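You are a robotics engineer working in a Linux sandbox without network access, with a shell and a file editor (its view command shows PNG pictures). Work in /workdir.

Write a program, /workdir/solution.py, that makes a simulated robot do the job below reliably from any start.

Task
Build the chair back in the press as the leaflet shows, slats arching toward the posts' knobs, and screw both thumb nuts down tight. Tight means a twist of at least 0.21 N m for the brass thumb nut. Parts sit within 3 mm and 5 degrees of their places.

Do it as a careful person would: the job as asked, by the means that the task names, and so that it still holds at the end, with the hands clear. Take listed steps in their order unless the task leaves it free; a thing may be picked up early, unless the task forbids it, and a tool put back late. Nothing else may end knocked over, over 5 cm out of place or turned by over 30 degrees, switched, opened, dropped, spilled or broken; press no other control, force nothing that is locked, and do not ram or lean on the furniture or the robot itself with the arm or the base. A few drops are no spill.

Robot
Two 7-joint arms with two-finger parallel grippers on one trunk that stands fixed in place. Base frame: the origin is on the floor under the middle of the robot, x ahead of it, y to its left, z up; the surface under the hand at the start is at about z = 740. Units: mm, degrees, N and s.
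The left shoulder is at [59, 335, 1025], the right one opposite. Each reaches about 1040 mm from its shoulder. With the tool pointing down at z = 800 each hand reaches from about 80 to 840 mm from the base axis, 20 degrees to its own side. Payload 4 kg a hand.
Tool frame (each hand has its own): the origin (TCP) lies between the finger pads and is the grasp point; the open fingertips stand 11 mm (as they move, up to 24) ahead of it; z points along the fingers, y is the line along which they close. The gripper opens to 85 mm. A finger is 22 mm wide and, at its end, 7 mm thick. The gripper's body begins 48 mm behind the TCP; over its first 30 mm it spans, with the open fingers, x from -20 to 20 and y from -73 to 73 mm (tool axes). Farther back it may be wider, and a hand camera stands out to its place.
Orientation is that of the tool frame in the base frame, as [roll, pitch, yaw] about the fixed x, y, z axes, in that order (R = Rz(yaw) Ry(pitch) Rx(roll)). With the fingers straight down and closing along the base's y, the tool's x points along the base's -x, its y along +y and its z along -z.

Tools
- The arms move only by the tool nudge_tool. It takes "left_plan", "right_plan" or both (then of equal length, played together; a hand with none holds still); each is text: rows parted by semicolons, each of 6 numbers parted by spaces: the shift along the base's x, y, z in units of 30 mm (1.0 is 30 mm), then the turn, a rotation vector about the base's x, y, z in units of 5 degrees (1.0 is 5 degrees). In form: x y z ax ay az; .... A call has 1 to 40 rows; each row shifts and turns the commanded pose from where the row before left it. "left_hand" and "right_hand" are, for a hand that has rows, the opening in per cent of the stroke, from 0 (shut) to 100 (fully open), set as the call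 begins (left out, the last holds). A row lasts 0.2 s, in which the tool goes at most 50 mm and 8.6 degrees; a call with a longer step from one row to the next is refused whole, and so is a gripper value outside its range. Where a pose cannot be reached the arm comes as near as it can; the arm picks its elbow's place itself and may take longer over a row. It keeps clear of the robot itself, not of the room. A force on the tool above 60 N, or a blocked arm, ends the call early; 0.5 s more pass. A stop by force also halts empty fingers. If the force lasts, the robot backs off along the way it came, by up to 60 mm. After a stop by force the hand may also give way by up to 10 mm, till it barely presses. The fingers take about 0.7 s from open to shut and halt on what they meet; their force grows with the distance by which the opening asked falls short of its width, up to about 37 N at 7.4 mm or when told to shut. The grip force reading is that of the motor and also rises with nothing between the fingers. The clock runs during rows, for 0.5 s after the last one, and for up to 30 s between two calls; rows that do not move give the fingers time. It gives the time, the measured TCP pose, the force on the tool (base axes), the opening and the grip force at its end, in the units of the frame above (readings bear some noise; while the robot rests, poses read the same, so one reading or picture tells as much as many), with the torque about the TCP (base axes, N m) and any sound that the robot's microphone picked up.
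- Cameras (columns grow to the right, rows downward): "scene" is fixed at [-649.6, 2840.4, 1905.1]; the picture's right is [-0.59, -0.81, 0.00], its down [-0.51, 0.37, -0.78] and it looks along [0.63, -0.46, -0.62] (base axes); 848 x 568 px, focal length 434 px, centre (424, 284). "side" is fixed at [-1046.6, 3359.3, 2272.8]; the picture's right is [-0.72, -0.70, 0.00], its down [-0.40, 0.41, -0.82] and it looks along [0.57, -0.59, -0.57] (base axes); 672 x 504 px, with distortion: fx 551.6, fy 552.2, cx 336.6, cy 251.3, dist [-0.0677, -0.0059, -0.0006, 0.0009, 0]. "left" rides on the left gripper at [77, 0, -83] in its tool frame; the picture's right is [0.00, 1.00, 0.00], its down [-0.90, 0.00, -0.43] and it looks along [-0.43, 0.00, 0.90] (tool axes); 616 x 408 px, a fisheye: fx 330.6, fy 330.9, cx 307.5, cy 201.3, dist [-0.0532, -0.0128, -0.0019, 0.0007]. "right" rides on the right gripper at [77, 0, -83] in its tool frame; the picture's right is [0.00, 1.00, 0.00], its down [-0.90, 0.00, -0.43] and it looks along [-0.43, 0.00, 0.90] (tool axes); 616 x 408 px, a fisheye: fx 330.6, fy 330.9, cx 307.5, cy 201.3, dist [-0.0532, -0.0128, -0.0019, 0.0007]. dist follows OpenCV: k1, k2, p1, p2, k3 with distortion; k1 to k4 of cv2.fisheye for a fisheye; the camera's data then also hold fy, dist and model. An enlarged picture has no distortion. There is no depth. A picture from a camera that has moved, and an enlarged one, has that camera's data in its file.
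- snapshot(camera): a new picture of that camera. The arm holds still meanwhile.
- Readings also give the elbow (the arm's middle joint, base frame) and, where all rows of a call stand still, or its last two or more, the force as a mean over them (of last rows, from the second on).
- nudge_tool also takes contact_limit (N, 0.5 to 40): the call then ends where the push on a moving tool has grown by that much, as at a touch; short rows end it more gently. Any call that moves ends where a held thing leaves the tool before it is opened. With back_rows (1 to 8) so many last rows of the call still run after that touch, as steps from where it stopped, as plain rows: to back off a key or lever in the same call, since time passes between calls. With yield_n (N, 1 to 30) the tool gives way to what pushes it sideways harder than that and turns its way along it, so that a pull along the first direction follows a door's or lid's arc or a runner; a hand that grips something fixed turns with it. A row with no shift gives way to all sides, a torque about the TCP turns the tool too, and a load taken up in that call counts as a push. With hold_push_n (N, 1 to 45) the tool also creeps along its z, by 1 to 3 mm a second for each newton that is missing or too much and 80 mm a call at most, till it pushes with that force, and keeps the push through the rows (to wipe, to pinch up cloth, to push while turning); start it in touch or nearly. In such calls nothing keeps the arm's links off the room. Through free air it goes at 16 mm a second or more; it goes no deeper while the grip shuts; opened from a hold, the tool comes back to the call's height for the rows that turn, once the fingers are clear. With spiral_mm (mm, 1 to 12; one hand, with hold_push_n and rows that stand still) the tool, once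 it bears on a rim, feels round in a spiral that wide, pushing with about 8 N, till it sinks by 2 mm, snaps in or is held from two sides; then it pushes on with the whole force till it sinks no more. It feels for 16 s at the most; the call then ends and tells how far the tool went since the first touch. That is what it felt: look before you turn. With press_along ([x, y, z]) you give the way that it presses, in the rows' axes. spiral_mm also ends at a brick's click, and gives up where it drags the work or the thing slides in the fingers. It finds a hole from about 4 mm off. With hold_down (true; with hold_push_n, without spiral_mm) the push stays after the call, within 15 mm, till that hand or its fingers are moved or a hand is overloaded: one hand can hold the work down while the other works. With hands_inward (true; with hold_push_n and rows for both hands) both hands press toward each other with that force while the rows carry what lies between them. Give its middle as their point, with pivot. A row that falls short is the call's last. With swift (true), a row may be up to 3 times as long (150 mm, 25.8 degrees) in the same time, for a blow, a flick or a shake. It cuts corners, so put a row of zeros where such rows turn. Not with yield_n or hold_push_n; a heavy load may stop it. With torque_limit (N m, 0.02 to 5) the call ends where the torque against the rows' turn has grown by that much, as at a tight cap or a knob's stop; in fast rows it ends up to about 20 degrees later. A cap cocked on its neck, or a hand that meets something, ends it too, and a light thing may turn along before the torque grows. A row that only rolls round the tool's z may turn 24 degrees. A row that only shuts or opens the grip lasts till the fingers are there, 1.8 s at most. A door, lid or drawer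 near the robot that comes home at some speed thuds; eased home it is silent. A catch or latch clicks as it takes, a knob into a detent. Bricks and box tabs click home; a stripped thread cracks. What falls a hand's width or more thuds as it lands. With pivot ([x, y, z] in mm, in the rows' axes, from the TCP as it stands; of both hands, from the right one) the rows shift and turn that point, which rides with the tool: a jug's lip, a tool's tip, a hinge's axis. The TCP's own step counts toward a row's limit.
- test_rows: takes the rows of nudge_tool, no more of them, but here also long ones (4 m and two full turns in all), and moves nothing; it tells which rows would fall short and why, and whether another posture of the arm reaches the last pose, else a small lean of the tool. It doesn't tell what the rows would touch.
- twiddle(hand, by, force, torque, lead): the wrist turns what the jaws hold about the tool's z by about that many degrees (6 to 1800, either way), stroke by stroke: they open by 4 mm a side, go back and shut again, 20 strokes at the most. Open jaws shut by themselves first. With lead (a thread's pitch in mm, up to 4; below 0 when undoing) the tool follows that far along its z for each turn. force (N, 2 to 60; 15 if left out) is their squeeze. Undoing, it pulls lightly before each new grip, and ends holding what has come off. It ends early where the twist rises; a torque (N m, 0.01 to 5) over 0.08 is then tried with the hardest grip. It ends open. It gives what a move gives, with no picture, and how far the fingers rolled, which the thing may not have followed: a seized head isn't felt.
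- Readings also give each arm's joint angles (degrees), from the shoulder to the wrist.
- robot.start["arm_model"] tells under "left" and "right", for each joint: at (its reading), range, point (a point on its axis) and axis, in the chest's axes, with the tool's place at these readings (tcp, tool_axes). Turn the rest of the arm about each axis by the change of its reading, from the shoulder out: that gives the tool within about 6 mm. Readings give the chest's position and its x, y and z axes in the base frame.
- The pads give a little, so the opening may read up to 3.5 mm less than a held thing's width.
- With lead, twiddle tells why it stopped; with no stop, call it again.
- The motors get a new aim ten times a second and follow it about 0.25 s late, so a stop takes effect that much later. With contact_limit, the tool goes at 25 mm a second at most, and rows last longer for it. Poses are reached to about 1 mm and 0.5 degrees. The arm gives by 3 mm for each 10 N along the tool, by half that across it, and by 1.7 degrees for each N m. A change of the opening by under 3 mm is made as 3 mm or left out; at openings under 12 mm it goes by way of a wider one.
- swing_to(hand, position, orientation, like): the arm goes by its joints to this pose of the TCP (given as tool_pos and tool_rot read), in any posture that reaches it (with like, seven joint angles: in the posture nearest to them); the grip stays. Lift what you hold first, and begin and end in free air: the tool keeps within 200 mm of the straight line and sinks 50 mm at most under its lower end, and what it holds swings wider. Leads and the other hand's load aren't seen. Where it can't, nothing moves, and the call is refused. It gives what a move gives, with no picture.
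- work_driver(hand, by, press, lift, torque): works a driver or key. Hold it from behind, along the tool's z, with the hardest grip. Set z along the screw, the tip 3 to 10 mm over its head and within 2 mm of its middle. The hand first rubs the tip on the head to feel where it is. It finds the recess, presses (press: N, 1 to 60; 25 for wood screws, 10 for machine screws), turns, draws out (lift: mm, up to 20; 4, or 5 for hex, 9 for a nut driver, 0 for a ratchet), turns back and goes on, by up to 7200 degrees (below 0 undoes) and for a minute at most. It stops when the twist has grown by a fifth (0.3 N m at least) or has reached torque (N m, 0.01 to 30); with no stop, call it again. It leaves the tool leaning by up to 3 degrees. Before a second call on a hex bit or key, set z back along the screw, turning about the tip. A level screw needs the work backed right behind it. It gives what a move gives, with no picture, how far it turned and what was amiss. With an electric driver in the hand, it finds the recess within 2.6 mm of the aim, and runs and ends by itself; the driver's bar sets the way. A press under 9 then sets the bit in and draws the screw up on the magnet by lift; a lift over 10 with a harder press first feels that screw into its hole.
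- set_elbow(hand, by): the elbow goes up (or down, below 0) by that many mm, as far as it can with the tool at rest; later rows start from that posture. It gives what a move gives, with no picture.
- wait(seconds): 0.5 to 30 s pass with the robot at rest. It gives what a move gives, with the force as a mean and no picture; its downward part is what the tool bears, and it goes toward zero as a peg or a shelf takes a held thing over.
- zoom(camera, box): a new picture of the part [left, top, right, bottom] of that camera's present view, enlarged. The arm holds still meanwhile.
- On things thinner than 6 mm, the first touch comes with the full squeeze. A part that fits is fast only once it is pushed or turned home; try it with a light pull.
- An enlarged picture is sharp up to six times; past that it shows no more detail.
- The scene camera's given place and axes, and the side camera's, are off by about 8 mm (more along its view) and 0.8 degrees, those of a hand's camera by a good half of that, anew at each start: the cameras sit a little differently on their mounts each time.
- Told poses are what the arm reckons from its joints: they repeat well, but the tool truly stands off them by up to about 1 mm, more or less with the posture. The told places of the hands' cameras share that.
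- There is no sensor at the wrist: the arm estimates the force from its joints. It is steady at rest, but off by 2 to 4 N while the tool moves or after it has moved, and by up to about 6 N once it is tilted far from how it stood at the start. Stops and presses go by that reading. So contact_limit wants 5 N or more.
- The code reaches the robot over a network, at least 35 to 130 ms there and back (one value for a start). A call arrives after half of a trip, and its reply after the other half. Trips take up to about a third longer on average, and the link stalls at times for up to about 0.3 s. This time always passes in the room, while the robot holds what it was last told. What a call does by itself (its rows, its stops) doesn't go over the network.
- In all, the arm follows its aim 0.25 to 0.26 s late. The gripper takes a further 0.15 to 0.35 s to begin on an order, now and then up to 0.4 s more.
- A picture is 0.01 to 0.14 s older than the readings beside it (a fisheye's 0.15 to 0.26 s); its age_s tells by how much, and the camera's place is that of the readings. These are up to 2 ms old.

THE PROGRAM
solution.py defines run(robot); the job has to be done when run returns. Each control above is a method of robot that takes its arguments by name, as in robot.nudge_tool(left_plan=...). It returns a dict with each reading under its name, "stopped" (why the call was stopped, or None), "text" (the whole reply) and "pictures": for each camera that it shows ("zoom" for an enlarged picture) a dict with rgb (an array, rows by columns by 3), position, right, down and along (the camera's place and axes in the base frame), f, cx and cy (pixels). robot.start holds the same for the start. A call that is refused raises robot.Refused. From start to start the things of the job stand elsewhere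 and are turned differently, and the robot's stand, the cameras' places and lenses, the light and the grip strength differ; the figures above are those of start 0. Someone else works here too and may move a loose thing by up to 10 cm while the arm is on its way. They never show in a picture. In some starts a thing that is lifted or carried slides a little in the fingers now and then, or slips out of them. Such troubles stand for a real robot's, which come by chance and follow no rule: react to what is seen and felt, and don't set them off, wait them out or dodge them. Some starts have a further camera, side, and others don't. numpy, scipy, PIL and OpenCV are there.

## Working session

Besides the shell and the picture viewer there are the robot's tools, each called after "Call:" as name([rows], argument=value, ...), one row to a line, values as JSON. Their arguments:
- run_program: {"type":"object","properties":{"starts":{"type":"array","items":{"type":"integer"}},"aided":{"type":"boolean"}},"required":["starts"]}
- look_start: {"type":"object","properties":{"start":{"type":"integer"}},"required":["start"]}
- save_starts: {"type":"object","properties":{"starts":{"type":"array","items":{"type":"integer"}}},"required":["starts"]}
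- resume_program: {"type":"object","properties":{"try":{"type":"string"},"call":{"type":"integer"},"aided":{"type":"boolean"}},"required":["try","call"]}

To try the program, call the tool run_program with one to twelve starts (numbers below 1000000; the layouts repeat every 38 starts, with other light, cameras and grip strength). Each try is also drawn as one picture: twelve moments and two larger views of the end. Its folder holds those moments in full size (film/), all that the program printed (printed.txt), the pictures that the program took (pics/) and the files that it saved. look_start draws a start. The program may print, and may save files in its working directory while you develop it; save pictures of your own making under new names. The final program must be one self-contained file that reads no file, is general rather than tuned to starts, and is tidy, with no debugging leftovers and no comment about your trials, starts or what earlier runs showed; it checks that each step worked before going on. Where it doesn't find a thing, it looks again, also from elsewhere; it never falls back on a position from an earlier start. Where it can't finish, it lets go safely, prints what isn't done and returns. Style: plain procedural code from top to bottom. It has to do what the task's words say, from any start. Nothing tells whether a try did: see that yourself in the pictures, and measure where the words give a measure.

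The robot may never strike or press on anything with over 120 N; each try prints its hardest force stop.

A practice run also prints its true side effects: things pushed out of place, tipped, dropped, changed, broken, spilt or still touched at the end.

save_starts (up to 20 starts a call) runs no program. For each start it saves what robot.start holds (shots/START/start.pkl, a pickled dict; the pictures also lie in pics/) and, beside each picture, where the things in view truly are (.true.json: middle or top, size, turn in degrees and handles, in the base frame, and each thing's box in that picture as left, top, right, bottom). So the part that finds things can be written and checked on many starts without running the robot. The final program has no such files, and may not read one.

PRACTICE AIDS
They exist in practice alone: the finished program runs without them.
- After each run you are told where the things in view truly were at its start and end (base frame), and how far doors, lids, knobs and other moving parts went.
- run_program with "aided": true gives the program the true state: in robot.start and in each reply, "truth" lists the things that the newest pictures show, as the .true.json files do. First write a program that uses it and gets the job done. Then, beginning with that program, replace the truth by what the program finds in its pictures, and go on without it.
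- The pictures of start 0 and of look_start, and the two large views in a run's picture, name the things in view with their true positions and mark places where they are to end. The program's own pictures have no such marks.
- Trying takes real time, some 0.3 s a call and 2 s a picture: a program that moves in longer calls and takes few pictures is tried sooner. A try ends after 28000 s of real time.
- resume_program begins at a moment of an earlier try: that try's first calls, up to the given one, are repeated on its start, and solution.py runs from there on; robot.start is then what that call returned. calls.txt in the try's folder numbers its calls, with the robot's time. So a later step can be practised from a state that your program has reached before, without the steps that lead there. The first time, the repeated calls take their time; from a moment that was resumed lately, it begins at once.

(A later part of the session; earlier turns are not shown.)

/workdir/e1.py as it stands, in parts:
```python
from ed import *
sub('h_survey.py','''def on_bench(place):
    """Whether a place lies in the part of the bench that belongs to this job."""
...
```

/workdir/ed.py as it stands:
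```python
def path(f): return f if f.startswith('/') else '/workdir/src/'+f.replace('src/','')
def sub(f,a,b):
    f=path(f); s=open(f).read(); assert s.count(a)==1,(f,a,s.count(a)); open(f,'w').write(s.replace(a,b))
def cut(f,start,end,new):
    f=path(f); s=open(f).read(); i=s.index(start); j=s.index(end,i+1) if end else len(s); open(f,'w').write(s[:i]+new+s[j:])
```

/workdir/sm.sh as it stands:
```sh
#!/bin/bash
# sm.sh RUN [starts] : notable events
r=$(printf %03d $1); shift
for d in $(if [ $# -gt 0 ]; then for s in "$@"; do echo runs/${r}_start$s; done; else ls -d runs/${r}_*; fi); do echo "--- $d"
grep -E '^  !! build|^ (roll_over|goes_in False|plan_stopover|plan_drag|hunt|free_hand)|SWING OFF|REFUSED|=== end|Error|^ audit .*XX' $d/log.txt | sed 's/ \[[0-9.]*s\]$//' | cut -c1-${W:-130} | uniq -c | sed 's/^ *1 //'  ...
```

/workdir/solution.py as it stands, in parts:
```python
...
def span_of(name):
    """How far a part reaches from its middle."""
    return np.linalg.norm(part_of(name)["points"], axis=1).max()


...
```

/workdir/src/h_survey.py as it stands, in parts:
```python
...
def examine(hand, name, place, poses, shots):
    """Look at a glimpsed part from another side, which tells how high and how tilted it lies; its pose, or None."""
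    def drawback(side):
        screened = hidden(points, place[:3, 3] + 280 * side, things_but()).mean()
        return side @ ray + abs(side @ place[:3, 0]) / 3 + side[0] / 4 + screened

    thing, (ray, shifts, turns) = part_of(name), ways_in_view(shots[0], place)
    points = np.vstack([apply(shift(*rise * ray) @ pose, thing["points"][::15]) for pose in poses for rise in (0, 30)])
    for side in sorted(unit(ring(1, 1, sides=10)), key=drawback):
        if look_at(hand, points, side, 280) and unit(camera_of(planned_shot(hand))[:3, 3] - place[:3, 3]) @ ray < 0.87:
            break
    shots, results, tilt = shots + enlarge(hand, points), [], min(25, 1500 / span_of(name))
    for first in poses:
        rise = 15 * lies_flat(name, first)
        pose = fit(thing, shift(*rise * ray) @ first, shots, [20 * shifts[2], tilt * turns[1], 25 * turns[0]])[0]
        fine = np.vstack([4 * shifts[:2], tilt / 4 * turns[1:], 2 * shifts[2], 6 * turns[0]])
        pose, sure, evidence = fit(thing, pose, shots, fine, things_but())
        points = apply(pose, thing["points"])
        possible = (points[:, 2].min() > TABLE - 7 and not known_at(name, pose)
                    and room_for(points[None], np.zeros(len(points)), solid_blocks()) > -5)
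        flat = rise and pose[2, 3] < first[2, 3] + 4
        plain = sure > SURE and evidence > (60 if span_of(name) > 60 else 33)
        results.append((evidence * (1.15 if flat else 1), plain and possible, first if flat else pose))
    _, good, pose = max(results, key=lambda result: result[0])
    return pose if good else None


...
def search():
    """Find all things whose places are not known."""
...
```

Call:
run_program(starts=[141,148,159,161,200,201,202,203,204,205], aided=true)

```text
start 141: the program ran to its end; ended at 1010 s after 750 calls; force stops 0; side effects: none; picture: runs/061_start141/film.png
truly, at the start (base frame, mm): ash chair post middle [455.0, 35.0, 754.0], turned -98.0 degrees; ash chair post middle [552.0, -75.0, 754.0], turned -92.0 degrees; short oak rung middle [550.0, 364.0, 818.0], turned -66.0 degrees; short oak rung middle [600.0, 387.0, 818.0], turned -66.0 degrees; short oak rung middle [650.0, 409.0, 818.0], turned -66.0 degrees; arched cherry slat middle [579.0, 298.0, 818.0], turned -66.0 degrees; arched cherry slat middle [629.0, 321.0, 818.0], turned -66.0 degrees; arched cherry slat middle [680.0, 343.0, 818.0], turned -66.0 degrees; walnut saddle block middle [489.0, -269.0, 752.0], turned 6.0 degrees; walnut saddle block middle [576.0, -326.0, 752.0], turned -127.0 degrees; press bar middle [611.0, -24.0, 750.0], turned -91.0 degrees; steel washer middle [740.0, -360.0, 756.0], turned -81.0 degrees; steel washer middle [751.0, -429.0, 756.0], turned -81.0 degrees; brass thumb nut middle [589.0, -416.0, 747.0], turned 161.0 degrees; brass thumb nut middle [524.0, -399.0, 747.0], turned -178.0 degrees; parts block middle [614.0, 356.0, 751.0], turned -66.0 degrees
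truly, at the end (base frame, mm): ash chair post middle [703.0, -47.0, 782.0], turned -90.0 degrees; ash chair post middle [552.0, -75.0, 754.0], turned -92.0 degrees; short oak rung middle [550.0, 364.0, 818.0], turned -66.0 degrees; short oak rung middle [476.0, 597.0, 747.0], turned -30.0 degrees; short oak rung middle [703.0, 0.0, 851.0], turned -105.0 degrees; arched cherry slat middle [579.0, 298.0, 818.0], turned -66.0 degrees; arched cherry slat middle [629.0, 321.0, 818.0], turned -66.0 degrees; arched cherry slat middle [680.0, 343.0, 818.0], turned -66.0 degrees; walnut saddle block middle [489.0, -269.0, 752.0], turned 6.0 degrees; walnut saddle block middle [576.0, -326.0, 752.0], turned -127.0 degrees; press bar middle [611.0, -24.0, 750.0], turned -91.0 degrees; steel washer middle [740.0, -360.0, 756.0], turned -81.0 degrees; steel washer middle [751.0, -429.0, 756.0], turned -81.0 degrees; brass thumb nut middle [589.0, -416.0, 747.0], turned 161.0 degrees; brass thumb nut middle [524.0, -399.0, 747.0], turned -178.0 degrees; parts block middle [613.0, 356.0, 751.0], turned -66.0 degrees
Setback with 2 of 15 parts in place: dropped.

start 148: the program ran to its end; ended at 1167 s after 750 calls; force stops 0; side effects: lb slat on the floor; picture: runs/061_start148/film.png
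truly, at the start (base frame, mm): ash chair post middle [462.0, 22.0, 754.0], turned -94.0 degrees; ash chair post middle [521.0, -8.0, 754.0], turned -90.0 degrees; short oak rung middle [453.0, 387.0, 818.0], turned -89.0 degrees; short oak rung middle [508.0, 388.0, 818.0], turned -89.0 degrees; short oak rung middle [563.0, 389.0, 818.0], turned -89.0 degrees; arched cherry slat middle [455.0, 315.0, 818.0], turned -89.0 degrees; arched cherry slat middle [510.0, 316.0, 818.0], turned -89.0 degrees; arched cherry slat middle [565.0, 317.0, 818.0], turned -89.0 degrees; walnut saddle block middle [438.0, -364.0, 752.0], turned 108.0 degrees; walnut saddle block middle [525.0, -410.0, 752.0], turned -147.0 degrees; press bar middle [598.0, -2.0, 750.0], turned -94.0 degrees; steel washer middle [616.0, -309.0, 756.0], turned -75.0 degrees; steel washer middle [634.0, -377.0, 756.0], turned -75.0 degrees; brass thumb nut middle [508.0, -332.0, 747.0], turned -125.0 degrees; brass thumb nut middle [812.0, -408.0, 747.0], turned 90.0 degrees; parts block middle [509.0, 355.0, 751.0], turned -89.0 degrees
truly, at the end (base frame, mm): ash chair post middle [703.0, 2.0, 782.0], turned -90.0 degrees; ash chair post middle [521.0, -8.0, 754.0], turned -90.0 degrees; short oak rung middle [703.0, 109.0, 851.0], turned -75.0 degrees; short oak rung middle [703.0, 50.0, 851.0], turned -135.0 degrees; short oak rung middle [703.0, 169.0, 851.0], turned -29.0 degrees; arched cherry slat middle [181.0, 213.0, 3.0], turned 123.0 degrees; arched cherry slat middle [510.0, 316.0, 818.0], turned -89.0 degrees; arched cherry slat middle [703.0, -142.0, 851.0], turned -90.0 degrees; walnut saddle block middle [438.0, -364.0, 752.0], turned 108.0 degrees; walnut saddle block middle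 [525.0, -410.0, 752.0], turned -147.0 degrees; press bar middle [427.0, -18.0, 750.0], turned -90.0 degrees; steel washer middle [616.0, -309.0, 756.0], turned -75.0 degrees; steel washer middle [634.0, -377.0, 756.0], turned -75.0 degrees; brass thumb nut middle [508.0, -332.0, 747.0], turned -125.0 degrees; brass thumb nut middle [812.0, -408.0, 747.0], turned 90.0 degrees; washer rest middle [625.0, -343.0, 747.0], turned -75.0 degrees
Setback with 1 of 15 parts in place: dropped.
Setback with 3 of 15 parts in place: dropped.
Setback with 3 of 15 parts in place: the rung slipped out of the fingers.
Setback with 3 of 15 parts in place: could not get hold of the rung.
Setback with 3 of 15 parts in place: could not get hold of the rung.
Setback with 5 of 15 parts in place: dropped.

start 159: the program ran to its end; ended at 1590 s after 751 calls; force stops 0; side effects: none; picture: runs/061_start159/film.png
truly, at the start (base frame, mm): ash chair post middle [513.0, -23.0, 754.0], turned -89.0 degrees; ash chair post middle [583.0, -66.0, 754.0], turned -85.0 degrees; short oak rung middle [635.0, 447.0, 818.0], turned -99.0 degrees; short oak rung middle [689.0, 438.0, 818.0], turned -99.0 degrees; short oak rung middle [743.0, 430.0, 818.0], turned -99.0 degrees; arched cherry slat middle [623.0, 376.0, 818.0], turned -99.0 degrees; arched cherry slat middle [677.0, 367.0, 818.0], turned -99.0 degrees; arched cherry slat middle [732.0, 359.0, 818.0], turned -99.0 degrees; walnut saddle block middle [646.0, -318.0, 752.0], turned 59.0 degrees; walnut saddle block middle [554.0, -320.0, 752.0], turned 115.0 degrees; press bar middle [670.0, -4.0, 750.0], turned -90.0 degrees; steel washer middle [753.0, -310.0, 756.0], turned -88.0 degrees; steel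 washer middle [756.0, -380.0, 756.0], turned -88.0 degrees; brass thumb nut middle [462.0, -127.0, 747.0], turned 89.0 degrees; brass thumb nut middle [826.0, -294.0, 747.0], turned -55.0 degrees
truly, at the end (base frame, mm): ash chair post middle [753.0, 3.0, 782.0], turned -90.0 degrees; ash chair post middle [583.0, -66.0, 754.0], turned -85.0 degrees; short oak rung middle [753.0, 110.0, 851.0], turned -149.0 degrees; short oak rung middle [753.0, 170.0, 851.0], turned -175.0 degrees; short oak rung middle [753.0, 50.0, 851.0], turned -120.0 degrees; arched cherry slat middle [623.0, 376.0, 818.0], turned -99.0 degrees; arched cherry slat middle [677.0, 368.0, 818.0], turned -99.0 degrees; arched cherry slat middle [714.0, 228.0, 778.0], turned -108.0 degrees; walnut saddle block middle [646.0, -318.0, 752.0], turned 59.0 degrees; walnut saddle block middle [554.0, -320.0, 752.0], turned 115.0 degrees; press bar middle [479.0, 220.0, 750.0], turned -90.0 degrees; steel washer middle [753.0, -310.0, 756.0], turned -88.0 degrees; steel washer middle [756.0, -380.0, 756.0], turned -88.0 degrees; brass thumb nut middle [462.0, -127.0, 747.0], turned 89.0 degrees; brass thumb nut middle [826.0, -294.0, 747.0], turned -55.0 degrees; parts block middle [683.0, 406.0, 751.0], turned -99.0 degrees
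Setback with 2 of 15 parts in place: dropped.
Setback with 2 of 15 parts in place: the rung is not where it was.
Setback with 4 of 15 parts in place: dropped.
Setback with 4 of 15 parts in place: the slat did not stay in its place.
Setback with 4 of 15 parts in place: the slat did not stay in its place.

start 161: the program ran to its end; ended at 1108 s after 750 calls; force stops 0; side effects: lb rung on the floor; picture: runs/061_start161/film.png
truly, at the start (base frame, mm): ash chair post middle [376.0, -82.0, 754.0], turned -91.0 degrees; ash chair post middle [480.0, 5.0, 754.0], turned -80.0 degrees; short oak rung middle [546.0, 347.0, 818.0], turned -84.0 degrees; short oak rung middle [601.0, 352.0, 818.0], turned -84.0 degrees; short oak rung middle [656.0, 358.0, 818.0], turned -84.0 degrees; arched cherry slat middle [553.0, 275.0, 818.0], turned -84.0 degrees; arched cherry slat middle [608.0, 281.0, 818.0], turned -84.0 degrees; arched cherry slat middle [663.0, 286.0, 818.0], turned -84.0 degrees; walnut saddle block middle [471.0, -295.0, 752.0], turned 105.0 degrees; walnut saddle block middle [384.0, -367.0, 752.0], turned 162.0 degrees; press bar middle [575.0, -28.0, 750.0], turned -89.0 degrees; steel washer middle [624.0, -373.0, 756.0], turned -83.0 degrees; steel washer middle [633.0, -443.0, 756.0], turned -83.0 degrees; brass thumb nut middle [474.0, -451.0, 747.0], turned 38.0 degrees; brass thumb nut middle [539.0, -368.0, 747.0], turned 130.0 degrees
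truly, at the end (base frame, mm): ash chair post middle [653.0, -47.0, 782.0], turned -90.0 degrees; ash chair post middle [480.0, 5.0, 754.0], turned -80.0 degrees; short oak rung middle [653.0, 60.0, 851.0], turned -120.0 degrees; short oak rung middle [653.0, 0.0, 851.0], turned -120.0 degrees; arched cherry slat middle [554.0, 275.0, 818.0], turned -84.0 degrees; arched cherry slat middle [608.0, 281.0, 818.0], turned -84.0 degrees; arched cherry slat middle [663.0, 286.0, 818.0], turned -84.0 degrees; walnut saddle block middle [471.0, -295.0, 752.0], turned 105.0 degrees; walnut saddle block middle [384.0, -367.0, 752.0], turned 162.0 degrees; press bar middle [575.0, -28.0, 750.0], turned -89.0 degrees; steel washer middle [624.0, -373.0, 756.0], turned -83.0 degrees; steel washer middle [633.0, -443.0, 756.0], turned -83.0 degrees; brass thumb nut middle [474.0, -451.0, 747.0], turned 38.0 degrees; brass thumb nut middle [539.0, -368.0, 747.0], turned 130.0 degrees; parts block middle [604.0, 319.0, 751.0], turned -84.0 degrees
Setback with 2 of 15 parts in place: dropped.
Setback with 3 of 15 parts in place: the rung slipped out of the fingers.
Setback with 3 of 15 parts in place: the rung slipped out of the fingers.
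Setback with 3 of 15 parts in place: dropped.
Setback with 3 of 15 parts in place: stopped (left hand): the held thing left the tool; the commanded pose is now the measured one.

start 200: the program ran to its end; ended at 1223 s after 702 calls; force stops 0; side effects: none; picture: runs/061_start200/film.png
truly, at the start (base frame, mm): ash chair post middle [390.0, 56.0, 754.0], turned 91.0 degrees; ash chair post middle [486.0, 24.0, 754.0], turned -90.0 degrees; short oak rung middle [415.0, 392.0, 818.0], turned -73.0 degrees; short oak rung middle [468.0, 408.0, 818.0], turned -73.0 degrees; short oak rung middle [521.0, 424.0, 818.0], turned -73.0 degrees; arched cherry slat middle [436.0, 323.0, 818.0], turned -73.0 degrees; arched cherry slat middle [489.0, 339.0, 818.0], turned -73.0 degrees; arched cherry slat middle [541.0, 355.0, 818.0], turned -73.0 degrees; walnut saddle block middle [402.0, -233.0, 752.0], turned -53.0 degrees; walnut saddle block middle [442.0, -307.0, 752.0], turned 34.0 degrees; press bar middle [564.0, -21.0, 750.0], turned -96.0 degrees; steel washer middle [558.0, -326.0, 756.0], turned -81.0 degrees; steel washer middle [569.0, -395.0, 756.0], turned -81.0 degrees; brass thumb nut middle [682.0, -307.0, 747.0], turned -85.0 degrees; brass thumb nut middle [476.0, -380.0, 747.0], turned 108.0 degrees
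truly, at the end (base frame, mm): ash chair post middle [653.0, 3.0, 782.0], turned -90.0 degrees; ash chair post middle [486.0, 24.0, 754.0], turned -90.0 degrees; short oak rung middle [653.0, 110.0, 851.0], turned -105.0 degrees; short oak rung middle [653.0, 50.0, 851.0], turned -120.0 degrees; short oak rung middle [653.0, 170.0, 851.0], turned 60.0 degrees; arched cherry slat middle [653.0, -81.0, 851.0], turned -90.0 degrees; arched cherry slat middle [653.0, -141.0, 851.0], turned -90.0 degrees; arched cherry slat middle [653.0, -21.0, 851.0], turned -90.0 degrees; walnut saddle block middle [402.0, -233.0, 752.0], turned -53.0 degrees; walnut saddle block middle [442.0, -307.0, 752.0], turned 34.0 degrees; press bar middle [353.0, 72.0, 750.0], turned -90.0 degrees; steel washer middle [558.0, -326.0, 756.0], turned -81.0 degrees; steel washer middle [569.0, -395.0, 756.0], turned -81.0 degrees; brass thumb nut middle [682.0, -307.0, 747.0], turned -85.0 degrees; brass thumb nut middle [476.0, -380.0, 747.0], turned 108.0 degrees; washer rest middle [564.0, -360.0, 747.0], turned -81.0 degrees
Setback with 1 of 15 parts in place: dropped.
Setback with 4 of 15 parts in place: dropped.
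Setback with 5 of 15 parts in place: dropped.
Setback with 5 of 15 parts in place: could not get hold of the slat.

start 201: the program ran to its end; ended at 751 s after 450 calls; force stops 0; side effects: none; picture: runs/061_start201/film.png
truly, at the start (base frame, mm): ash chair post middle [530.0, 37.0, 754.0], turned -89.0 degrees; ash chair post middle [611.0, 39.0, 754.0], turned -90.0 degrees; short oak rung middle [568.0, 411.0, 818.0], turned -84.0 degrees; short oak rung middle [622.0, 417.0, 818.0], turned -84.0 degrees; short oak rung middle [677.0, 423.0, 818.0], turned -84.0 degrees; arched cherry slat middle [575.0, 339.0, 818.0], turned -84.0 degrees; arched cherry slat middle [630.0, 345.0, 818.0], turned -84.0 degrees; arched cherry slat middle [685.0, 351.0, 818.0], turned -84.0 degrees; walnut saddle block middle [531.0, -281.0, 752.0], turned -147.0 degrees; walnut saddle block middle [538.0, -389.0, 752.0], turned 56.0 degrees; press bar middle [672.0, -22.0, 750.0], turned -89.0 degrees; steel washer middle [708.0, -332.0, 756.0], turned -78.0 degrees; steel washer middle [722.0, -400.0, 756.0], turned -78.0 degrees; brass thumb nut middle [611.0, -256.0, 747.0], turned 91.0 degrees; brass thumb nut middle [464.0, -88.0, 747.0], turned 77.0 degrees
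truly, at the end (base frame, mm): ash chair post middle [753.0, 3.0, 782.0], turned -90.0 degrees; ash chair post middle [611.0, 39.0, 754.0], turned -90.0 degrees; short oak rung middle [753.0, 109.0, 851.0], turned -135.0 degrees; short oak rung middle [753.0, 170.0, 851.0], turned 28.0 degrees; short oak rung middle [753.0, 49.0, 851.0], turned -90.0 degrees; arched cherry slat middle [753.0, -81.0, 851.0], turned -90.0 degrees; arched cherry slat middle [753.0, -141.0, 851.0], turned -90.0 degrees; arched cherry slat middle [816.0, 92.0, 743.0], turned -3.0 degrees; walnut saddle block middle [531.0, -281.0, 752.0], turned -147.0 degrees; walnut saddle block middle [538.0, -389.0, 752.0], turned 56.0 degrees; press bar middle [672.0, -22.0, 750.0], turned -89.0 degrees; steel washer middle [708.0, -332.0, 756.0], turned -78.0 degrees; steel washer middle [722.0, -400.0, 756.0], turned -78.0 degrees; brass thumb nut middle [611.0, -256.0, 747.0], turned 91.0 degrees; brass thumb nut middle [464.0, -88.0, 747.0], turned 77.0 degrees
Setback with 2 of 15 parts in place: dropped.
Setback with 4 of 15 parts in place: dropped.
Setback with 5 of 15 parts in place: dropped.
Setback with 5 of 15 parts in place: found no way to take a slat.
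Setback with 5 of 15 parts in place: found no way to take a slat.
Setback with 5 of 15 parts in place: could not get hold of the slat.
Setback with 6 of 15 parts in place: found no way to take a slat.
Setback with 6 of 15 parts in place: found no way to take a slat.
Setback with 6 of 15 parts in place: found no way to take a slat.
Setback with 6 of 15 parts in place: found no way to take a slat.
Not done: the slats, the upper post, the saddles, the bar, the washers, the thumb nuts, tightening the nuts (found no way to take a slat).

start 202: the program ran to its end; ended at 946 s after 590 calls; force stops 0; side effects: none; picture: runs/061_start202/film.png
truly, at the start (base frame, mm): ash chair post middle [399.0, -7.0, 754.0], turned 97.0 degrees; ash chair post middle [486.0, -4.0, 754.0], turned -91.0 degrees; short oak rung middle [502.0, 395.0, 818.0], turned -83.0 degrees; short oak rung middle [557.0, 402.0, 818.0], turned -83.0 degrees; short oak rung middle [611.0, 409.0, 818.0], turned -83.0 degrees; arched cherry slat middle [511.0, 324.0, 818.0], turned -83.0 degrees; arched cherry slat middle [566.0, 331.0, 818.0], turned -83.0 degrees; arched cherry slat middle [620.0, 338.0, 818.0], turned -83.0 degrees; walnut saddle block middle [479.0, -268.0, 752.0], turned -25.0 degrees; walnut saddle block middle [450.0, -369.0, 752.0], turned 75.0 degrees; press bar middle [573.0, -8.0, 750.0], turned -95.0 degrees; steel washer middle [616.0, -354.0, 756.0], turned -81.0 degrees; steel washer middle [627.0, -423.0, 756.0], turned -81.0 degrees; brass thumb nut middle [704.0, -402.0, 747.0], turned 91.0 degrees; brass thumb nut middle [539.0, -414.0, 747.0], turned 160.0 degrees; parts block middle [561.0, 370.0, 751.0], turned -83.0 degrees
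truly, at the end (base frame, mm): 
Setback with 2 of 15 parts in place: dropped.
Setback with 4 of 15 parts in place: dropped.
Setback with 5 of 15 parts in place: dropped.
Setback with 6 of 15 parts in place: stopped (right hand): the held thing left the tool; the commanded pose is now the measured one.
Setback with 6 of 15 parts in place: stopped (right hand): the held thing left the tool; the commanded pose is now the measured one.

start 203: the program ran to its end; ended at 605 s after 392 calls; force stops 0; side effects: none; picture: runs/061_start203/film.png
truly, at the start (base frame, mm): ash chair post middle [353.0, -40.0, 754.0], turned 83.0 degrees; ash chair post middle [432.0, -39.0, 754.0], turned -90.0 degrees; short oak rung middle [519.0, 355.0, 818.0], turned -73.0 degrees; short oak rung middle [572.0, 371.0, 818.0], turned -73.0 degrees; short oak rung middle [624.0, 387.0, 818.0], turned -73.0 degrees; arched cherry slat middle [540.0, 286.0, 818.0], turned -73.0 degrees; arched cherry slat middle [593.0, 302.0, 818.0], turned -73.0 degrees; arched cherry slat middle [646.0, 318.0, 818.0], turned -73.0 degrees; walnut saddle block middle [375.0, -372.0, 752.0], turned -166.0 degrees; walnut saddle block middle [475.0, -390.0, 752.0], turned -133.0 degrees; press bar middle [511.0, -22.0, 750.0], turned 84.0 degrees; steel washer middle [558.0, -375.0, 756.0], turned -90.0 degrees; steel washer middle [558.0, -445.0, 756.0], turned -90.0 degrees; brass thumb nut middle [377.0, -438.0, 747.0], turned -151.0 degrees; brass thumb nut middle [628.0, -411.0, 747.0], turned 66.0 degrees
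truly, at the end (base frame, mm): ash chair post middle [603.0, -47.0, 782.0], turned -90.0 degrees; ash chair post middle [432.0, -39.0, 754.0], turned -90.0 degrees; short oak rung middle [603.0, 60.0, 851.0], turned -120.0 degrees; short oak rung middle [603.0, 120.0, 851.0], turned -179.0 degrees; short oak rung middle [603.0, 0.0, 851.0], turned -119.0 degrees; arched cherry slat middle [603.0, -131.0, 851.0], turned -90.0 degrees; arched cherry slat middle [603.0, -191.0, 851.0], turned -90.0 degrees; arched cherry slat middle [603.0, -71.0, 851.0], turned -90.0 degrees; walnut saddle block middle [375.0, -372.0, 752.0], turned -166.0 degrees; walnut saddle block middle [475.0, -390.0, 752.0], turned -133.0 degrees; press bar middle [511.0, -22.0, 750.0], turned 84.0 degrees; steel washer middle [558.0, -375.0, 756.0], turned -90.0 degrees; steel washer middle [558.0, -445.0, 756.0], turned -90.0 degrees; brass thumb nut middle [377.0, -438.0, 747.0], turned -151.0 degrees; brass thumb nut middle [628.0, -411.0, 747.0], turned 66.0 degrees; washer rest middle [558.0, -410.0, 747.0], turned -90.0 degrees
Setback with 2 of 15 parts in place: dropped.
Setback with 4 of 15 parts in place: dropped.
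Setback with 6 of 15 parts in place: dropped.

start 204: the program ran to its end; ended at 1041 s after 750 calls; force stops 0; side effects: none; picture: runs/061_start204/film.png
truly, at the start (base frame, mm): ash chair post middle [463.0, 65.0, 754.0], turned -84.0 degrees; ash chair post middle [533.0, -20.0, 754.0], turned -91.0 degrees; short oak rung middle [453.0, 425.0, 818.0], turned -89.0 degrees; short oak rung middle [508.0, 426.0, 818.0], turned -89.0 degrees; short oak rung middle [563.0, 428.0, 818.0], turned -89.0 degrees; arched cherry slat middle [454.0, 353.0, 818.0], turned -89.0 degrees; arched cherry slat middle [509.0, 354.0, 818.0], turned -89.0 degrees; arched cherry slat middle [564.0, 356.0, 818.0], turned -89.0 degrees; walnut saddle block middle [530.0, -277.0, 752.0], turned -170.0 degrees; walnut saddle block middle [632.0, -413.0, 752.0], turned 71.0 degrees; press bar middle [611.0, 0.0, 750.0], turned -95.0 degrees; steel washer middle [726.0, -335.0, 756.0], turned -97.0 degrees; steel washer middle [718.0, -405.0, 756.0], turned -97.0 degrees; brass thumb nut middle [474.0, -257.0, 747.0], turned 79.0 degrees; brass thumb nut middle [444.0, -355.0, 747.0], turned -71.0 degrees
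truly, at the end (base frame, mm): ash chair post middle [703.0, 3.0, 782.0], turned -90.0 degrees; ash chair post middle [533.0, -20.0, 754.0], turned -91.0 degrees; short oak rung middle [703.0, 110.0, 851.0], turned -165.0 degrees; short oak rung middle [703.0, 50.0, 851.0], turned -120.0 degrees; short oak rung middle [603.0, -33.0, 767.0], turned 174.0 degrees; arched cherry slat middle [454.0, 353.0, 818.0], turned -89.0 degrees; arched cherry slat middle [509.0, 354.0, 818.0], turned -89.0 degrees; arched cherry slat middle [564.0, 356.0, 818.0], turned -89.0 degrees; walnut saddle block middle [530.0, -277.0, 752.0], turned -170.0 degrees; walnut saddle block middle [632.0, -413.0, 752.0], turned 71.0 degrees; press bar middle [611.0, 0.0, 750.0], turned -95.0 degrees; steel washer middle [726.0, -335.0, 756.0], turned -97.0 degrees; steel washer middle [718.0, -405.0, 756.0], turned -97.0 degrees; brass thumb nut middle [474.0, -257.0, 747.0], turned 79.0 degrees; brass thumb nut middle [444.0, -355.0, 747.0], turned -71.0 degrees; walnut hand knob middle [458.0, 580.0, 748.0], turned -90.0 degrees
Setback with 1 of 15 parts in place: dropped.
Setback with 3 of 15 parts in place: dropped.

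start 205: the program ran to its end; ended at 1096 s after 750 calls; force stops 0; side effects: lb rung on the floor; picture: runs/061_start205/film.png
truly, at the start (base frame, mm): ash chair post middle [504.0, -17.0, 754.0], turned 89.0 degrees; ash chair post middle [571.0, -143.0, 754.0], turned -96.0 degrees; short oak rung middle [544.0, 398.0, 818.0], turned -111.0 degrees; short oak rung middle [595.0, 378.0, 818.0], turned -111.0 degrees; short oak rung middle [647.0, 358.0, 818.0], turned -111.0 degrees; arched cherry slat middle [518.0, 331.0, 818.0], turned -111.0 degrees; arched cherry slat middle [569.0, 311.0, 818.0], turned -111.0 degrees; arched cherry slat middle [621.0, 291.0, 818.0], turned -111.0 degrees; walnut saddle block middle [553.0, -462.0, 752.0], turned -57.0 degrees; walnut saddle block middle [476.0, -441.0, 752.0], turned -114.0 degrees; press bar middle [642.0, -41.0, 750.0], turned -90.0 degrees; steel washer middle [707.0, -346.0, 756.0], turned -100.0 degrees; steel washer middle [695.0, -415.0, 756.0], turned -100.0 degrees; brass thumb nut middle [800.0, -324.0, 747.0], turned 142.0 degrees; brass thumb nut middle [585.0, -398.0, 747.0], turned 97.0 degrees; parts block middle [584.0, 347.0, 751.0], turned -111.0 degrees
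truly, at the end (base frame, mm): ash chair post middle [753.0, -47.0, 782.0], turned -90.0 degrees; ash chair post middle [571.0, -143.0, 754.0], turned -96.0 degrees; short oak rung middle [245.0, 296.0, 7.0], turned 98.0 degrees; short oak rung middle [906.0, 336.0, 747.0], turned 176.0 degrees; short oak rung middle [753.0, 0.0, 851.0], turned -135.0 degrees; arched cherry slat middle [518.0, 331.0, 818.0], turned -111.0 degrees; arched cherry slat middle [569.0, 311.0, 818.0], turned -111.0 degrees; arched cherry slat middle [621.0, 291.0, 818.0], turned -111.0 degrees; walnut saddle block middle [553.0, -462.0, 752.0], turned -57.0 degrees; walnut saddle block middle [476.0, -441.0, 752.0], turned -114.0 degrees; press bar middle [642.0, -41.0, 750.0], turned -90.0 degrees; steel washer middle [707.0, -346.0, 756.0], turned -100.0 degrees; steel washer middle [695.0, -415.0, 756.0], turned -100.0 degrees; brass thumb nut middle [800.0, -324.0, 747.0], turned 142.0 degrees; brass thumb nut middle [585.0, -398.0, 747.0], turned 97.0 degrees; parts block middle [584.0, 347.0, 751.0], turned -111.0 degrees
Setback with 0 of 15 parts in place: the post slipped out of the fingers.
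Setback with 2 of 15 parts in place: dropped.
Setback with 2 of 15 parts in place: stopped (left hand): the held thing left the tool; the commanded pose is now the measured one.
Setback with 2 of 15 parts in place: found no way to take a rung.
```

```bash
cd /workdir && cp final_v2.txt solution.py && N=22 ./sm.sh 61
```

```text
--- runs/061_start141
  !! build DROP rung 1 (562.8 415.7 1081.4 y31.4 t7.3)
  !! build raised Trouble('dropped')
 free_hand 
=== end clock 1007 real 1714
--- runs/061_start148
  !! build DROP rung 2 (641.4 238.4 963.6 y15.7 t1.2)
  !! build raised Trouble('dropped')
 free_hand 
 hunt (639.4 215.8 746.5 y85.4 t90.0)
 plan_stopover none
  !! build DROP bar (549.6 -30.0 834.1 y-99.4 t0.4)
  !! build raised Trouble('dropped')
 free_hand 
 hunt (578.8 -11.6 750.0 y84.0 t0.0)
  !! build raised Trouble('the rung slipped out of the fingers')
 free_hand 
 hunt (637.2 213.9 747.3 y81.8 t88.9)
  !! build raised Trouble('could not get hold of the rung')
 hunt (638.7 213.9 746.8 y69.0 t88.8)
 hunt (638.1 214.0 747.0 y77.8 t89.0)
  !! build raised Trouble('could not get hold of the rung')
 hunt (637.8 214.0 746.9 y66.7 t88.9)
  !! build DROP slat 0 (407.0 338.9 918.8 y-86.2 t0.8)
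  !! build raised Trouble('dropped')
 free_hand 
=== end clock 1167 real 1714
--- runs/061_start159
  !! build DROP rung 1 (698.7 432.9 947.4 y1.7 t7.5)
  !! build raised Trouble('dropped')
 free_hand 
 hunt (627.1 425.8 771.6 y-10.1 t88.6)
  !! build raised Trouble('the rung is not where it was')
 hunt (633.4 451.4 816.0 y-99.5 t3.6)
   REFUSED swing_to it found no way there; nothing moved {'position': [542.0, 265.0, 917.0], 'like': [70.0, 47.0, 58.0, 105.0, 11.
  !! build DROP slat 2 (659.5 201.4 1119.4 y-106.1 t11.6)
  !! build raised Trouble('dropped')
 free_hand 
 hunt (742.0 234.4 772.1 y126.3 t90.1)
 plan_stopover none
 hunt (757.6 234.1 773.5 y-97.5 t90.0)
 plan_stopover none
 plan_drag left (714.6 239.8 831.2 y-60.0 t150.0) [-15.   0.   0.]
 hunt (747.8 233.5 772.7 y-120.1 t90.2)
 plan_stopover none
 plan_drag left (703.6 238.8 830.3 y-30.0 t150.0) [-14.49   3.88   0.  ]
 hunt (745.2 233.8 772.7 y91.3 t90.1)
 plan_stopover none
 plan_drag left (734.7 239.9 829.0 y-30.0 t130.0) [-15.   0.   0.]
 hunt (735.7 233.7 773.8 y89.6 t90.0)
--- runs/061_start161
  !! build DROP rung 2 (560.1 214.6 1090.3 y-2.4 t1.3)
  !! build raised Trouble('dropped')
 free_hand 
 hunt (535.5 181.7 746.5 y83.0 t90.0)
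  !! build raised Trouble('the rung slipped out of the fingers')
 free_hand 
 hunt (528.6 178.5 753.7 y-44.6 t91.1)
  !! build raised Trouble('the rung slipped out of the fingers')
 free_hand 
 hunt (531.3 171.3 752.2 y-41.3 t90.9)
  !! build DROP rung 2 (518.3 116.5 862.8 y-38.4 t60.7)
  !! build raised Trouble('dropped')
 free_hand 
 hunt (529.2 108.1 746.5 y-76.4 t90.0)
  !! build raised Trouble('stopped (left hand): the held thing left the tool; the commanded pose is now the measured one')
 free_hand 
=== end clock 1108 real 1717
--- runs/061_start200
  !! build DROP rung 2 (538.8 222.6 1078.7 y16.5 t2.3)
  !! build raised Trouble('dropped')
 free_hand 
 hunt (458.5 263.3 746.5 y9.9 t90.0)
  !! build DROP slat 2 (699.9 123.9 1043.5 y-79.0 t9.5)
  !! build raised Trouble('dropped')
 free_hand 
 hunt (706.4 -26.6 743.0 y-1.5 t90.0)
  !! build DROP slat 0 (564.4 21.9 940.6 y-93.1 t1.4)
  !! build raised Trouble('dropped')
 free_hand 
 hunt (538.9 137.9 752.5 y84.4 t90.0)
 plan_stopover none
 plan_drag right (706.4 -26.6 778.2 y75.0 t180.0) [ -0. -15.   0.]
 hunt (707.1 -36.4 743.4 y-1.7 t89.8)
 plan_stopover none
 plan_drag right (707.1 -36.4 779.3 y75.0 t180.0) [ -0. -15.   0.]
 hunt (708.7 -46.1 743.6 y-1.9 t89.8)
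 plan_stopover none
 hunt (539.1 137.0 752.5 y71.7 t89.2)
 plan_stopover none
 plan_drag left (539.1 137.0 809.8 y-45.0 t180.0) [15.  0.  0.]
--- runs/061_start201
  !! build DROP rung 1 (627.6 471.5 981.1 y25.0 t6.8)
  !! build raised Trouble('dropped')
 free_hand 
 hunt (622.2 499.3 756.9 y-67.8 t79.9)
  !! build DROP slat 2 (842.1 227.4 1074.6 y-73.9 t9.6)
  !! build raised Trouble('dropped')
 free_hand 
 hunt (812.7 90.0 743.0 y-2.7 t90.0)
  !! build DROP slat 0 (609.9 314.2 928.4 y-76.3 t9.5)
  !! build raised Trouble('dropped')
 free_hand 
 hunt (692.3 365.6 764.7 y-78.9 t90.0)
 plan_stopover none
  !! build raised Trouble('found no way to take a slat')
 hunt (809.7 91.0 743.8 y-2.9 t90.0)
 plan_stopover none
  !! build raised Trouble('found no way to take a slat')
 hunt (809.5 91.0 743.9 y-2.7 t90.0)
 plan_stopover (502.6 69.7 743.0 y-163.8 t90.0)
  !! build raised Trouble('could not get hold of the slat')
 hunt (508.1 26.0 743.0 y-164.0 t90.0)
 plan_stopover none
--- runs/061_start202
  !! build DROP rung 1 (575.5 217.2 1108.7 y-36.5 t2.2)
  !! build raised Trouble('dropped')
 free_hand 
 hunt (567.0 260.4 809.0 y-3.8 t0.0)
  !! build DROP slat 2 (693.6 151.8 1028.6 y-83.1 t3.6)
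  !! build raised Trouble('dropped')
 free_hand 
 hunt (644.8 251.0 757.4 y-136.5 t100.6)
  !! build DROP slat 0 (590.5 19.6 902.9 y-88.0 t3.1)
  !! build raised Trouble('dropped')
 free_hand 
 hunt (588.2 144.1 762.0 y-34.1 t90.7)
 plan_stopover (378.0 -10.0 743.0 y174.7 t90.0)
 plan_stopover none
  !! build raised Trouble('stopped (right hand): the held thing left the tool; the commanded pose is now the measured one')
 free_hand 
 hunt (564.1 -1.6 750.0 y85.1 t0.0)
 plan_stopover none
  !! build raised Trouble('stopped (right hand): the held thing left the tool; the commanded pose is now the measured one')
 free_hand 
 hunt (551.2 1.8 750.0 y85.3 t0.0)
 plan_stopover none
--- runs/061_start203
  !! build DROP rung 1 (609.3 377.1 1042.7 y-44.0 t11.8)
  !! build raised Trouble('dropped')
 free_hand 
 hunt (517.3 455.3 746.5 y14.5 t90.0)
  !! build DROP slat 2 (642.8 337.4 937.2 y-72.0 t0.6)
  !! build raised Trouble('dropped')
 free_hand 
 hunt (680.7 382.3 756.0 y-16.9 t82.0)
 plan_stopover (328.0 80.0 743.0 y180.0 t90.0)
  !! build DROP slat 2 (327.5 319.8 1038.1 y62.3 t79.3)
  !! build raised Trouble('dropped')
 free_hand 
 hunt (427.2 213.6 743.0 y148.4 t90.0)
 plan_stopover (327.9 -40.0 743.0 y-0.0 t90.0)
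=== end clock 605 real 884
--- runs/061_start204
  !! build DROP rung 2 (615.6 271.9 940.7 y-38.7 t3.2)
  !! build raised Trouble('dropped')
 free_hand 
 hunt (535.6 307.0 746.5 y21.7 t90.0)
  !! build DROP rung 2 (643.8 133.9 955.1 y148.6 t35.7)
  !! build raised Trouble('dropped')
 free_hand 
 hunt (497.8 465.1 746.5 y-0.1 t90.0)
 plan_stopover none
 plan_drag left (502.0 471.4 786.6 y15.0 t170.0) [ 0. 15.  0.]
=== end clock 1041 real 1736
--- runs/061_start205
  !! build raised Trouble('the post slipped out of the fingers')
 free_hand 
 hunt (504.3 -16.2 753.9 y89.5 t0.3)
  !! build DROP rung 1 (719.4 297.6 902.6 y6.2 t7.6)
  !! build raised Trouble('dropped')
 free_hand 
 hunt (906.4 335.6 746.5 y-60.2 t90.0)
  !! build raised Trouble('stopped (left hand): the held thing left the tool; the commanded pose is now the measured one')
 free_hand 
 hunt (669.5 541.0 742.9 y179.0 t91.9)
 plan_stopover none
  !! build raised Trouble('found no way to take a rung')
=== end clock 1096 real 1722
```

```bash
cd /workdir && for s in 204 205; do echo "== $s"; n=$(grep -n "^ hunt (497.8\|^ hunt (669.5" runs/061_start$s/log.txt | head -1 | cut -d: -f1); sed -n "$((n-9)),$((n))p" runs/061_start$s/log.txt | cut -c1-200; done; echo; grep -n "missing\|^ examine\|^ hunt\|DROP" runs/061_start204/log.txt | cut -c1-120 | sed -n '5,70p' | uniq -f1 | head -60; echo; for r in 061 057; do grep -h -B6 "^ examine (" runs/${r}_*/log.txt | awk '/^  fit/{for(i=1;i<=NF;i++){if($i=="sure")s=$(i+1); if($i=="ev")e=$(i+1)}; if(e+0>b){b=e+0;bs=s;k=$3}} /^ examine \(/{printf "%s:%s/%d ",k,bs,b; b=-999}'; echo; done
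```

```text
== 204
  fit1636 examine rung 2 ll sure 0.39 ev 70 moved [  0.7   2.4 -19.1  -2.6   0.   -0.1] -> (498.0 465.6 742.3 y-90.6 t90.0)  [0.2s]
  fit1637 examine rung 2 ll sure 0.51 ev 78 moved [ 0.1 -0.1  0.1  0.4 -0.5 -0.1] -> (498.1 465.5 742.4 y-77.7 t89.5)  [0.2s]
  fit1638 examine rung 2 ll sure 0.50 ev 72 moved [ 0.   0.  -0.1  0.2 -0.   0. ] -> (498.4 465.5 742.2 y-92.0 t91.1)  [0.1s]
  fit1639 examine rung 2 ll sure 0.47 ev 72 moved [-0.   0.  -0.1 -0.  -0.1 -0. ] -> (498.4 465.5 742.1 y-91.8 t91.0)  [0.2s]
  fit1640 examine rung 2 ll sure 0.50 ev 72 moved [ 0.   0.  -0.1  0.1 -0.  -0. ] -> (498.4 465.5 742.2 y-90.7 t91.0)  [0.1s]
  fit1641 examine rung 2 ll sure 0.47 ev 72 moved [-0.   0.  -0.1 -0.  -0.1 -0. ] -> (498.4 465.5 742.1 y-90.7 t90.9)  [0.2s]
  fit1642 examine rung 2 ll sure 0.50 ev 72 moved [ 0.   0.  -0.1  0.1 -0.  -0. ] -> (498.4 465.5 742.2 y91.7 t91.0)  [0.1s]
  fit1643 examine rung 2 ll sure 0.47 ev 73 moved [-0.  -0.  -0.1 -0.1 -0.1 -0. ] -> (498.4 465.5 742.2 y91.6 t91.0)  [0.2s]
 examine (497.8 465.1 746.5 y-0.1 t90.0) [13.6s]
 hunt (497.8 465.1 746.5 y-0.1 t90.0) [911.8s]
== 205
  fit637 examine rung 0 ll sure 0.21 ev 46 moved [  7.4   2.8 -14.4  -1.2  -0.4  -0.7] -> (668.3 540.9 745.3 y-72.9 t88.8)  [0.1s]
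  fit638 examine rung 0 ll sure 0.49 ev 45 moved [-0. -0.  0. -0. -0. -0.] -> (668.3 540.9 745.3 y-71.6 t88.8)  [0.1s]
  fit639 examine rung 0 ll sure 0.33 ev 61 moved [ 2.8  1.1 -5.4  4.3 -0.6  2.1] -> (669.5 541.7 743.0 y1.2 t91.8)  [0.1s]
  fit640 examine rung 0 ll sure 0.50 ev 74 moved [ 0.  -0.7 -0.1  0.1 -0.6 -0. ] -> (669.5 541.0 742.9 y1.2 t91.9)  [0.1s]
  fit641 examine rung 0 ll sure 0.33 ev 61 moved [ 2.8  1.1 -5.5  4.3 -0.6  2.1] -> (669.5 541.7 743.0 y177.0 t91.8)  [0.1s]
  fit642 examine rung 0 ll sure 0.50 ev 74 moved [ 0.  -0.7 -0.1  0.1 -0.6 -0. ] -> (669.5 541.0 742.9 y176.7 t91.9)  [0.1s]
  fit643 examine rung 0 ll sure 0.33 ev 60 moved [ 2.8  1.1 -5.5  4.3 -0.6  2. ] -> (669.5 541.7 743.0 y179.1 t91.8)  [0.1s]
  fit644 examine rung 0 ll sure 0.50 ev 74 moved [ 0.  -0.7 -0.1  0.1 -0.6 -0. ] -> (669.5 541.0 742.9 y179.0 t91.9)  [0.1s]
 examine (669.5 541.0 742.9 y179.0 t91.9) [10.4s]
 hunt (669.5 541.0 742.9 y179.0 t91.9) [187.8s]

377: examine none [5.4s]
390: examine none [7.0s]
404: examine none [11.1s]
417: examine none [7.4s]
472: examine (535.6 307.0 746.5 y21.7 t90.0) [8.1s]
473: hunt (535.6 307.0 746.5 y21.7 t90.0) [107.9s]
537:=== 2 built, at call 176 clock 245 real 376 missing []
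595:=== 3 built, at call 203 clock 284 real 429 missing []
631:  !! build DROP rung 2 (643.8 133.9 955.1 y148.6 t35.7)
639:=== 3 built, at call 221 clock 315 real 460 missing ['rung 2']
792: examine none [10.2s]
800: examine none [7.2s]
807: examine none [4.4s]
878: examine none [13.6s]
895: examine none [18.7s]
908: examine none [12.3s]
921: examine none [10.4s]
977: examine none [6.9s]
984: examine none [4.9s]
1002: examine none [13.0s]
1085: examine none [9.8s]
1098: examine none [17.5s]
1111: examine none [11.8s]
1124: examine none [11.1s]
1184: examine none [10.3s]
1197: examine none [11.0s]
1205: examine none [9.9s]
1261: examine none [5.7s]
1279: examine none [11.2s]
1369: examine none [16.9s]
1386: examine none [10.8s]
1476: examine none [12.5s]
1490: examine none [12.9s]
1498: examine none [7.9s]
1511: examine none [12.1s]
1597: examine none [10.1s]
1610: examine none [11.6s]
1627: examine none [12.8s]
1713: examine none [8.7s]
1834: examine none [17.1s]
1946: examine none [13.4s]
1959: examine none [10.1s]
1972: examine none [8.8s]
2063: examine none [12.1s]
2077: examine none [11.7s]
2087: examine none [8.3s]
2097: examine none [6.0s]
2182: examine none [12.2s]
2220: examine none [48.0s]
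2237: examine none [13.3s]
2322: examine (497.8 465.1 746.5 y-0.1 t90.0) [13.6s]
2323: hunt (497.8 465.1 746.5 y-0.1 t90.0) [911.8s]
2419:=== 3 built, at call 595 clock 830 real 1418 missing ['rung 2']
2524: examine none [10.7s]
2537: examine none [6.0s]
2547: examine none [4.8s]
2560: examine none [6.1s]
2650: examine none [17.5s]
2673: examine none [20.4s]
2681: examine none [5.5s]

rung:0.83/183 bar:0.49/189 rung:0.45/131 slat:0.73/170 slat:0.68/166 slat:0.68/172 slat:0.61/158 slat:0.56/153 rung:0.55/167 rung:0.87/189 rung:0.62/165 slat:0.60/124 slat:0.59/166 slat:0.44/132 slat:0.62/146 slat:0.75/149 slat:0.68/144 rung:0.58/170 slat:0.55/104 slat:0.59/144 slat:0.82/171 rung:0.85/172 slat:0.73/159 slat:0.67/153 bar:0.64/205 bar:0.67/221 rung:0.83/162 slat:0.70/156 slat:0.77/173 rung:0.58/159 rung:0.47/73 rung:0.86/182 rung:0.50/74 
rung:0.64/136 rung:0.82/176 rung:0.55/134 bar:0.49/242 rung:0.86/183 rung:0.68/147 rung:0.90/176 slat:0.73/137 slat:0.72/184 rung:0.87/183 rung:0.82/175 slat:0.75/172 slat:0.62/143 rung:0.87/179 rung:0.90/186 slat:0.77/179 slat:0.65/145 rung:0.84/180 rung:0.60/171 rung:0.75/165 rung:0.92/179 slat:0.70/154 rung:0.71/107 rung:0.80/150 slat:0.73/167 rung:0.59/145 rung:0.74/168 rung:0.87/165 slat:0.71/146 slat:0.69/142 slat:0.74/168 rung:0.36/126 slat:0.75/176 slat:0.74/180 slat:0.74/174 post:0.33/120 post:0.55/262 
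```

```bash
cd /workdir; sed -n '639,$p' runs/061_start204/log.txt | grep "true rung d\[" | python3 -c "
import sys,re
r=[]
for l in sys.stdin:
    d=[float(x) for x in re.search(r'true rung d\[([^\]]*)\]',l).group(1).split()]
    p=[float(x) for x in re.search(r'-> \(([^y]*)y',l).group(1).split()]
    if abs(p[0]-603)<45 and abs(p[1]+33)<35: r.append((float(re.search(r'ev (-?\w+)',l).group(1)),l[:210].rstrip()))
print(len(r))
for e,l in sorted(r)[::-1][:8]: print(l)
"; grep -h -B8 "^ examine (" runs/05[3-9]_*/log.txt | awk '/^  fit/{for(i=1;i<=NF;i++){if($i=="sure")s=$(i+1); if($i=="ev")e=$(i+1)}; if(e+0>b){b=e+0;bs=s;k=$3;t=($0~/true/)}} /^ examine \(/{if(b<112 && (k=="rung"||k=="slat"||k=="bar"||k=="post"))printf "%s:%s/%d/%s ",k,bs,b,t; else n++; b=-999} END{print n}'
```

```text
24
  fit1359 examine rung 2 rr sure 0.08 ev 71 moved [-0.2 -0.4 -0.2  0.2  0.1 -0.2] -> (570.1 -46.9 778.6 y107.4 t88.1) true rung d[-32.9 -13.9  11.6] y174.0 t91 [0.1s]
  fit1358 examine rung 2 rr sure 0.53 ev 68 moved [-7.4  1.5 10.6  0.8 -0.4  0.6] -> (570.3 -46.5 778.9 y107.2 t88.3) true rung d[-32.7 -13.5  11.9] y174.0 t91 [0.1s]
  fit1364 examine rung 2 rr sure 0.55 ev 66 moved [ 2.8 -0.6 -4.1  0.8 -1.6  0.8] -> (589.8 -51.2 751.5 y-3.9 t88.6) true rung d[-13.2 -18.2 -15.5] y174.0 t91 [0.1s]
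  fit1362 examine rung 2 rr sure 0.55 ev 66 moved [ 2.8 -0.6 -4.   0.8 -1.6  0.8] -> (589.8 -51.2 751.5 y-2.4 t88.6) true rung d[-13.2 -18.2 -15.5] y174.0 t91 [0.1s]
  fit1360 examine rung 2 rr sure 0.51 ev 62 moved [ 5.3 -1.1 -7.6  1.1  0.1  0.8] -> (589.4 -52.9 751.1 y93.1 t88.9) true rung d[-13.6 -19.9 -15.9] y174.0 t91 [0.1s]
  fit1365 examine rung 2 rr sure 0.09 ev 55 moved [-0.1 -0.2 -0.2 -0.3  0.   0.3] -> (589.6 -51.3 751.3 y-3.7 t88.9) true rung d[-13.4 -18.3 -15.7] y174.0 t91 [0.1s]
  fit1363 examine rung 2 rr sure 0.10 ev 55 moved [-0.1 -0.2 -0.2 -0.3  0.   0.3] -> (589.6 -51.3 751.3 y-2.5 t88.9) true rung d[-13.4 -18.3 -15.7] y174.0 t91 [0.1s]
  fit1361 examine rung 2 rr sure 0.08 ev 54 moved [ 0.2  1.1  0.1  0.   0.  -0. ] -> (589.6 -51.8 751.3 y94.6 t88.9) true rung d[-13.4 -18.8 -15.7] y174.0 t91 [0.1s]
rung:0.59/82/0 rung:0.38/70/0 rung:0.51/78/0 rung:0.55/97/0 rung:0.61/104/1 slat:0.77/111/1 rung:0.70/101/1 slat:0.47/61/1 slat:0.46/86/0 rung:0.52/65/0 rung:0.71/107/1 82
```

```bash
cd /workdir && python3 - <<'EOF'
from ed import *
sub('h_survey.py','evidence > (60 if span_of(name) > 60 else 33)','evidence > (90 if span_of(name) > 60 else 33)')
EOF
python3 fin.py && cp solution.py final_v3.txt; diff final_v2.txt solution.py; python3 -c "
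import re;g={};exec(open('solution.py').read(),g);print({n:round(g['span_of'](n)) for n in ('saddle 0','nut 0','washer 0','rung 0','slat 0')})"; grep -n "open(\|truth\|pickle\|import " solution.py
```

```text
unused top: ['run']
2490 lines; longest 120
['print(f"Setback with {len(BUILT)} of {len(STEPS)} parts in place: {trouble}.")', 'print(f"Not done: {\', \'.join([*left, \'tightening the nuts\'])} ({trouble}).")', 'print("The chair back is in the press and both thumb nuts are tight.")']
1693c1693
<         plain = sure > SURE and evidence > (60 if span_of(name) > 60 else 33)
---
>         plain = sure > SURE and evidence > (90 if span_of(name) > 60 else 33)
{'saddle 0': 31, 'nut 0': 18, 'washer 0': 12, 'rung 0': 69, 'slat 0': 70}
6:import itertools
7:from collections import namedtuple
9:import cv2
10:import numpy as np
11:from scipy.ndimage import gaussian_filter1d
12:from scipy.spatial import ConvexHull
13:from scipy.spatial.distance import cdist
14:from scipy.spatial.transform import Rotation
```

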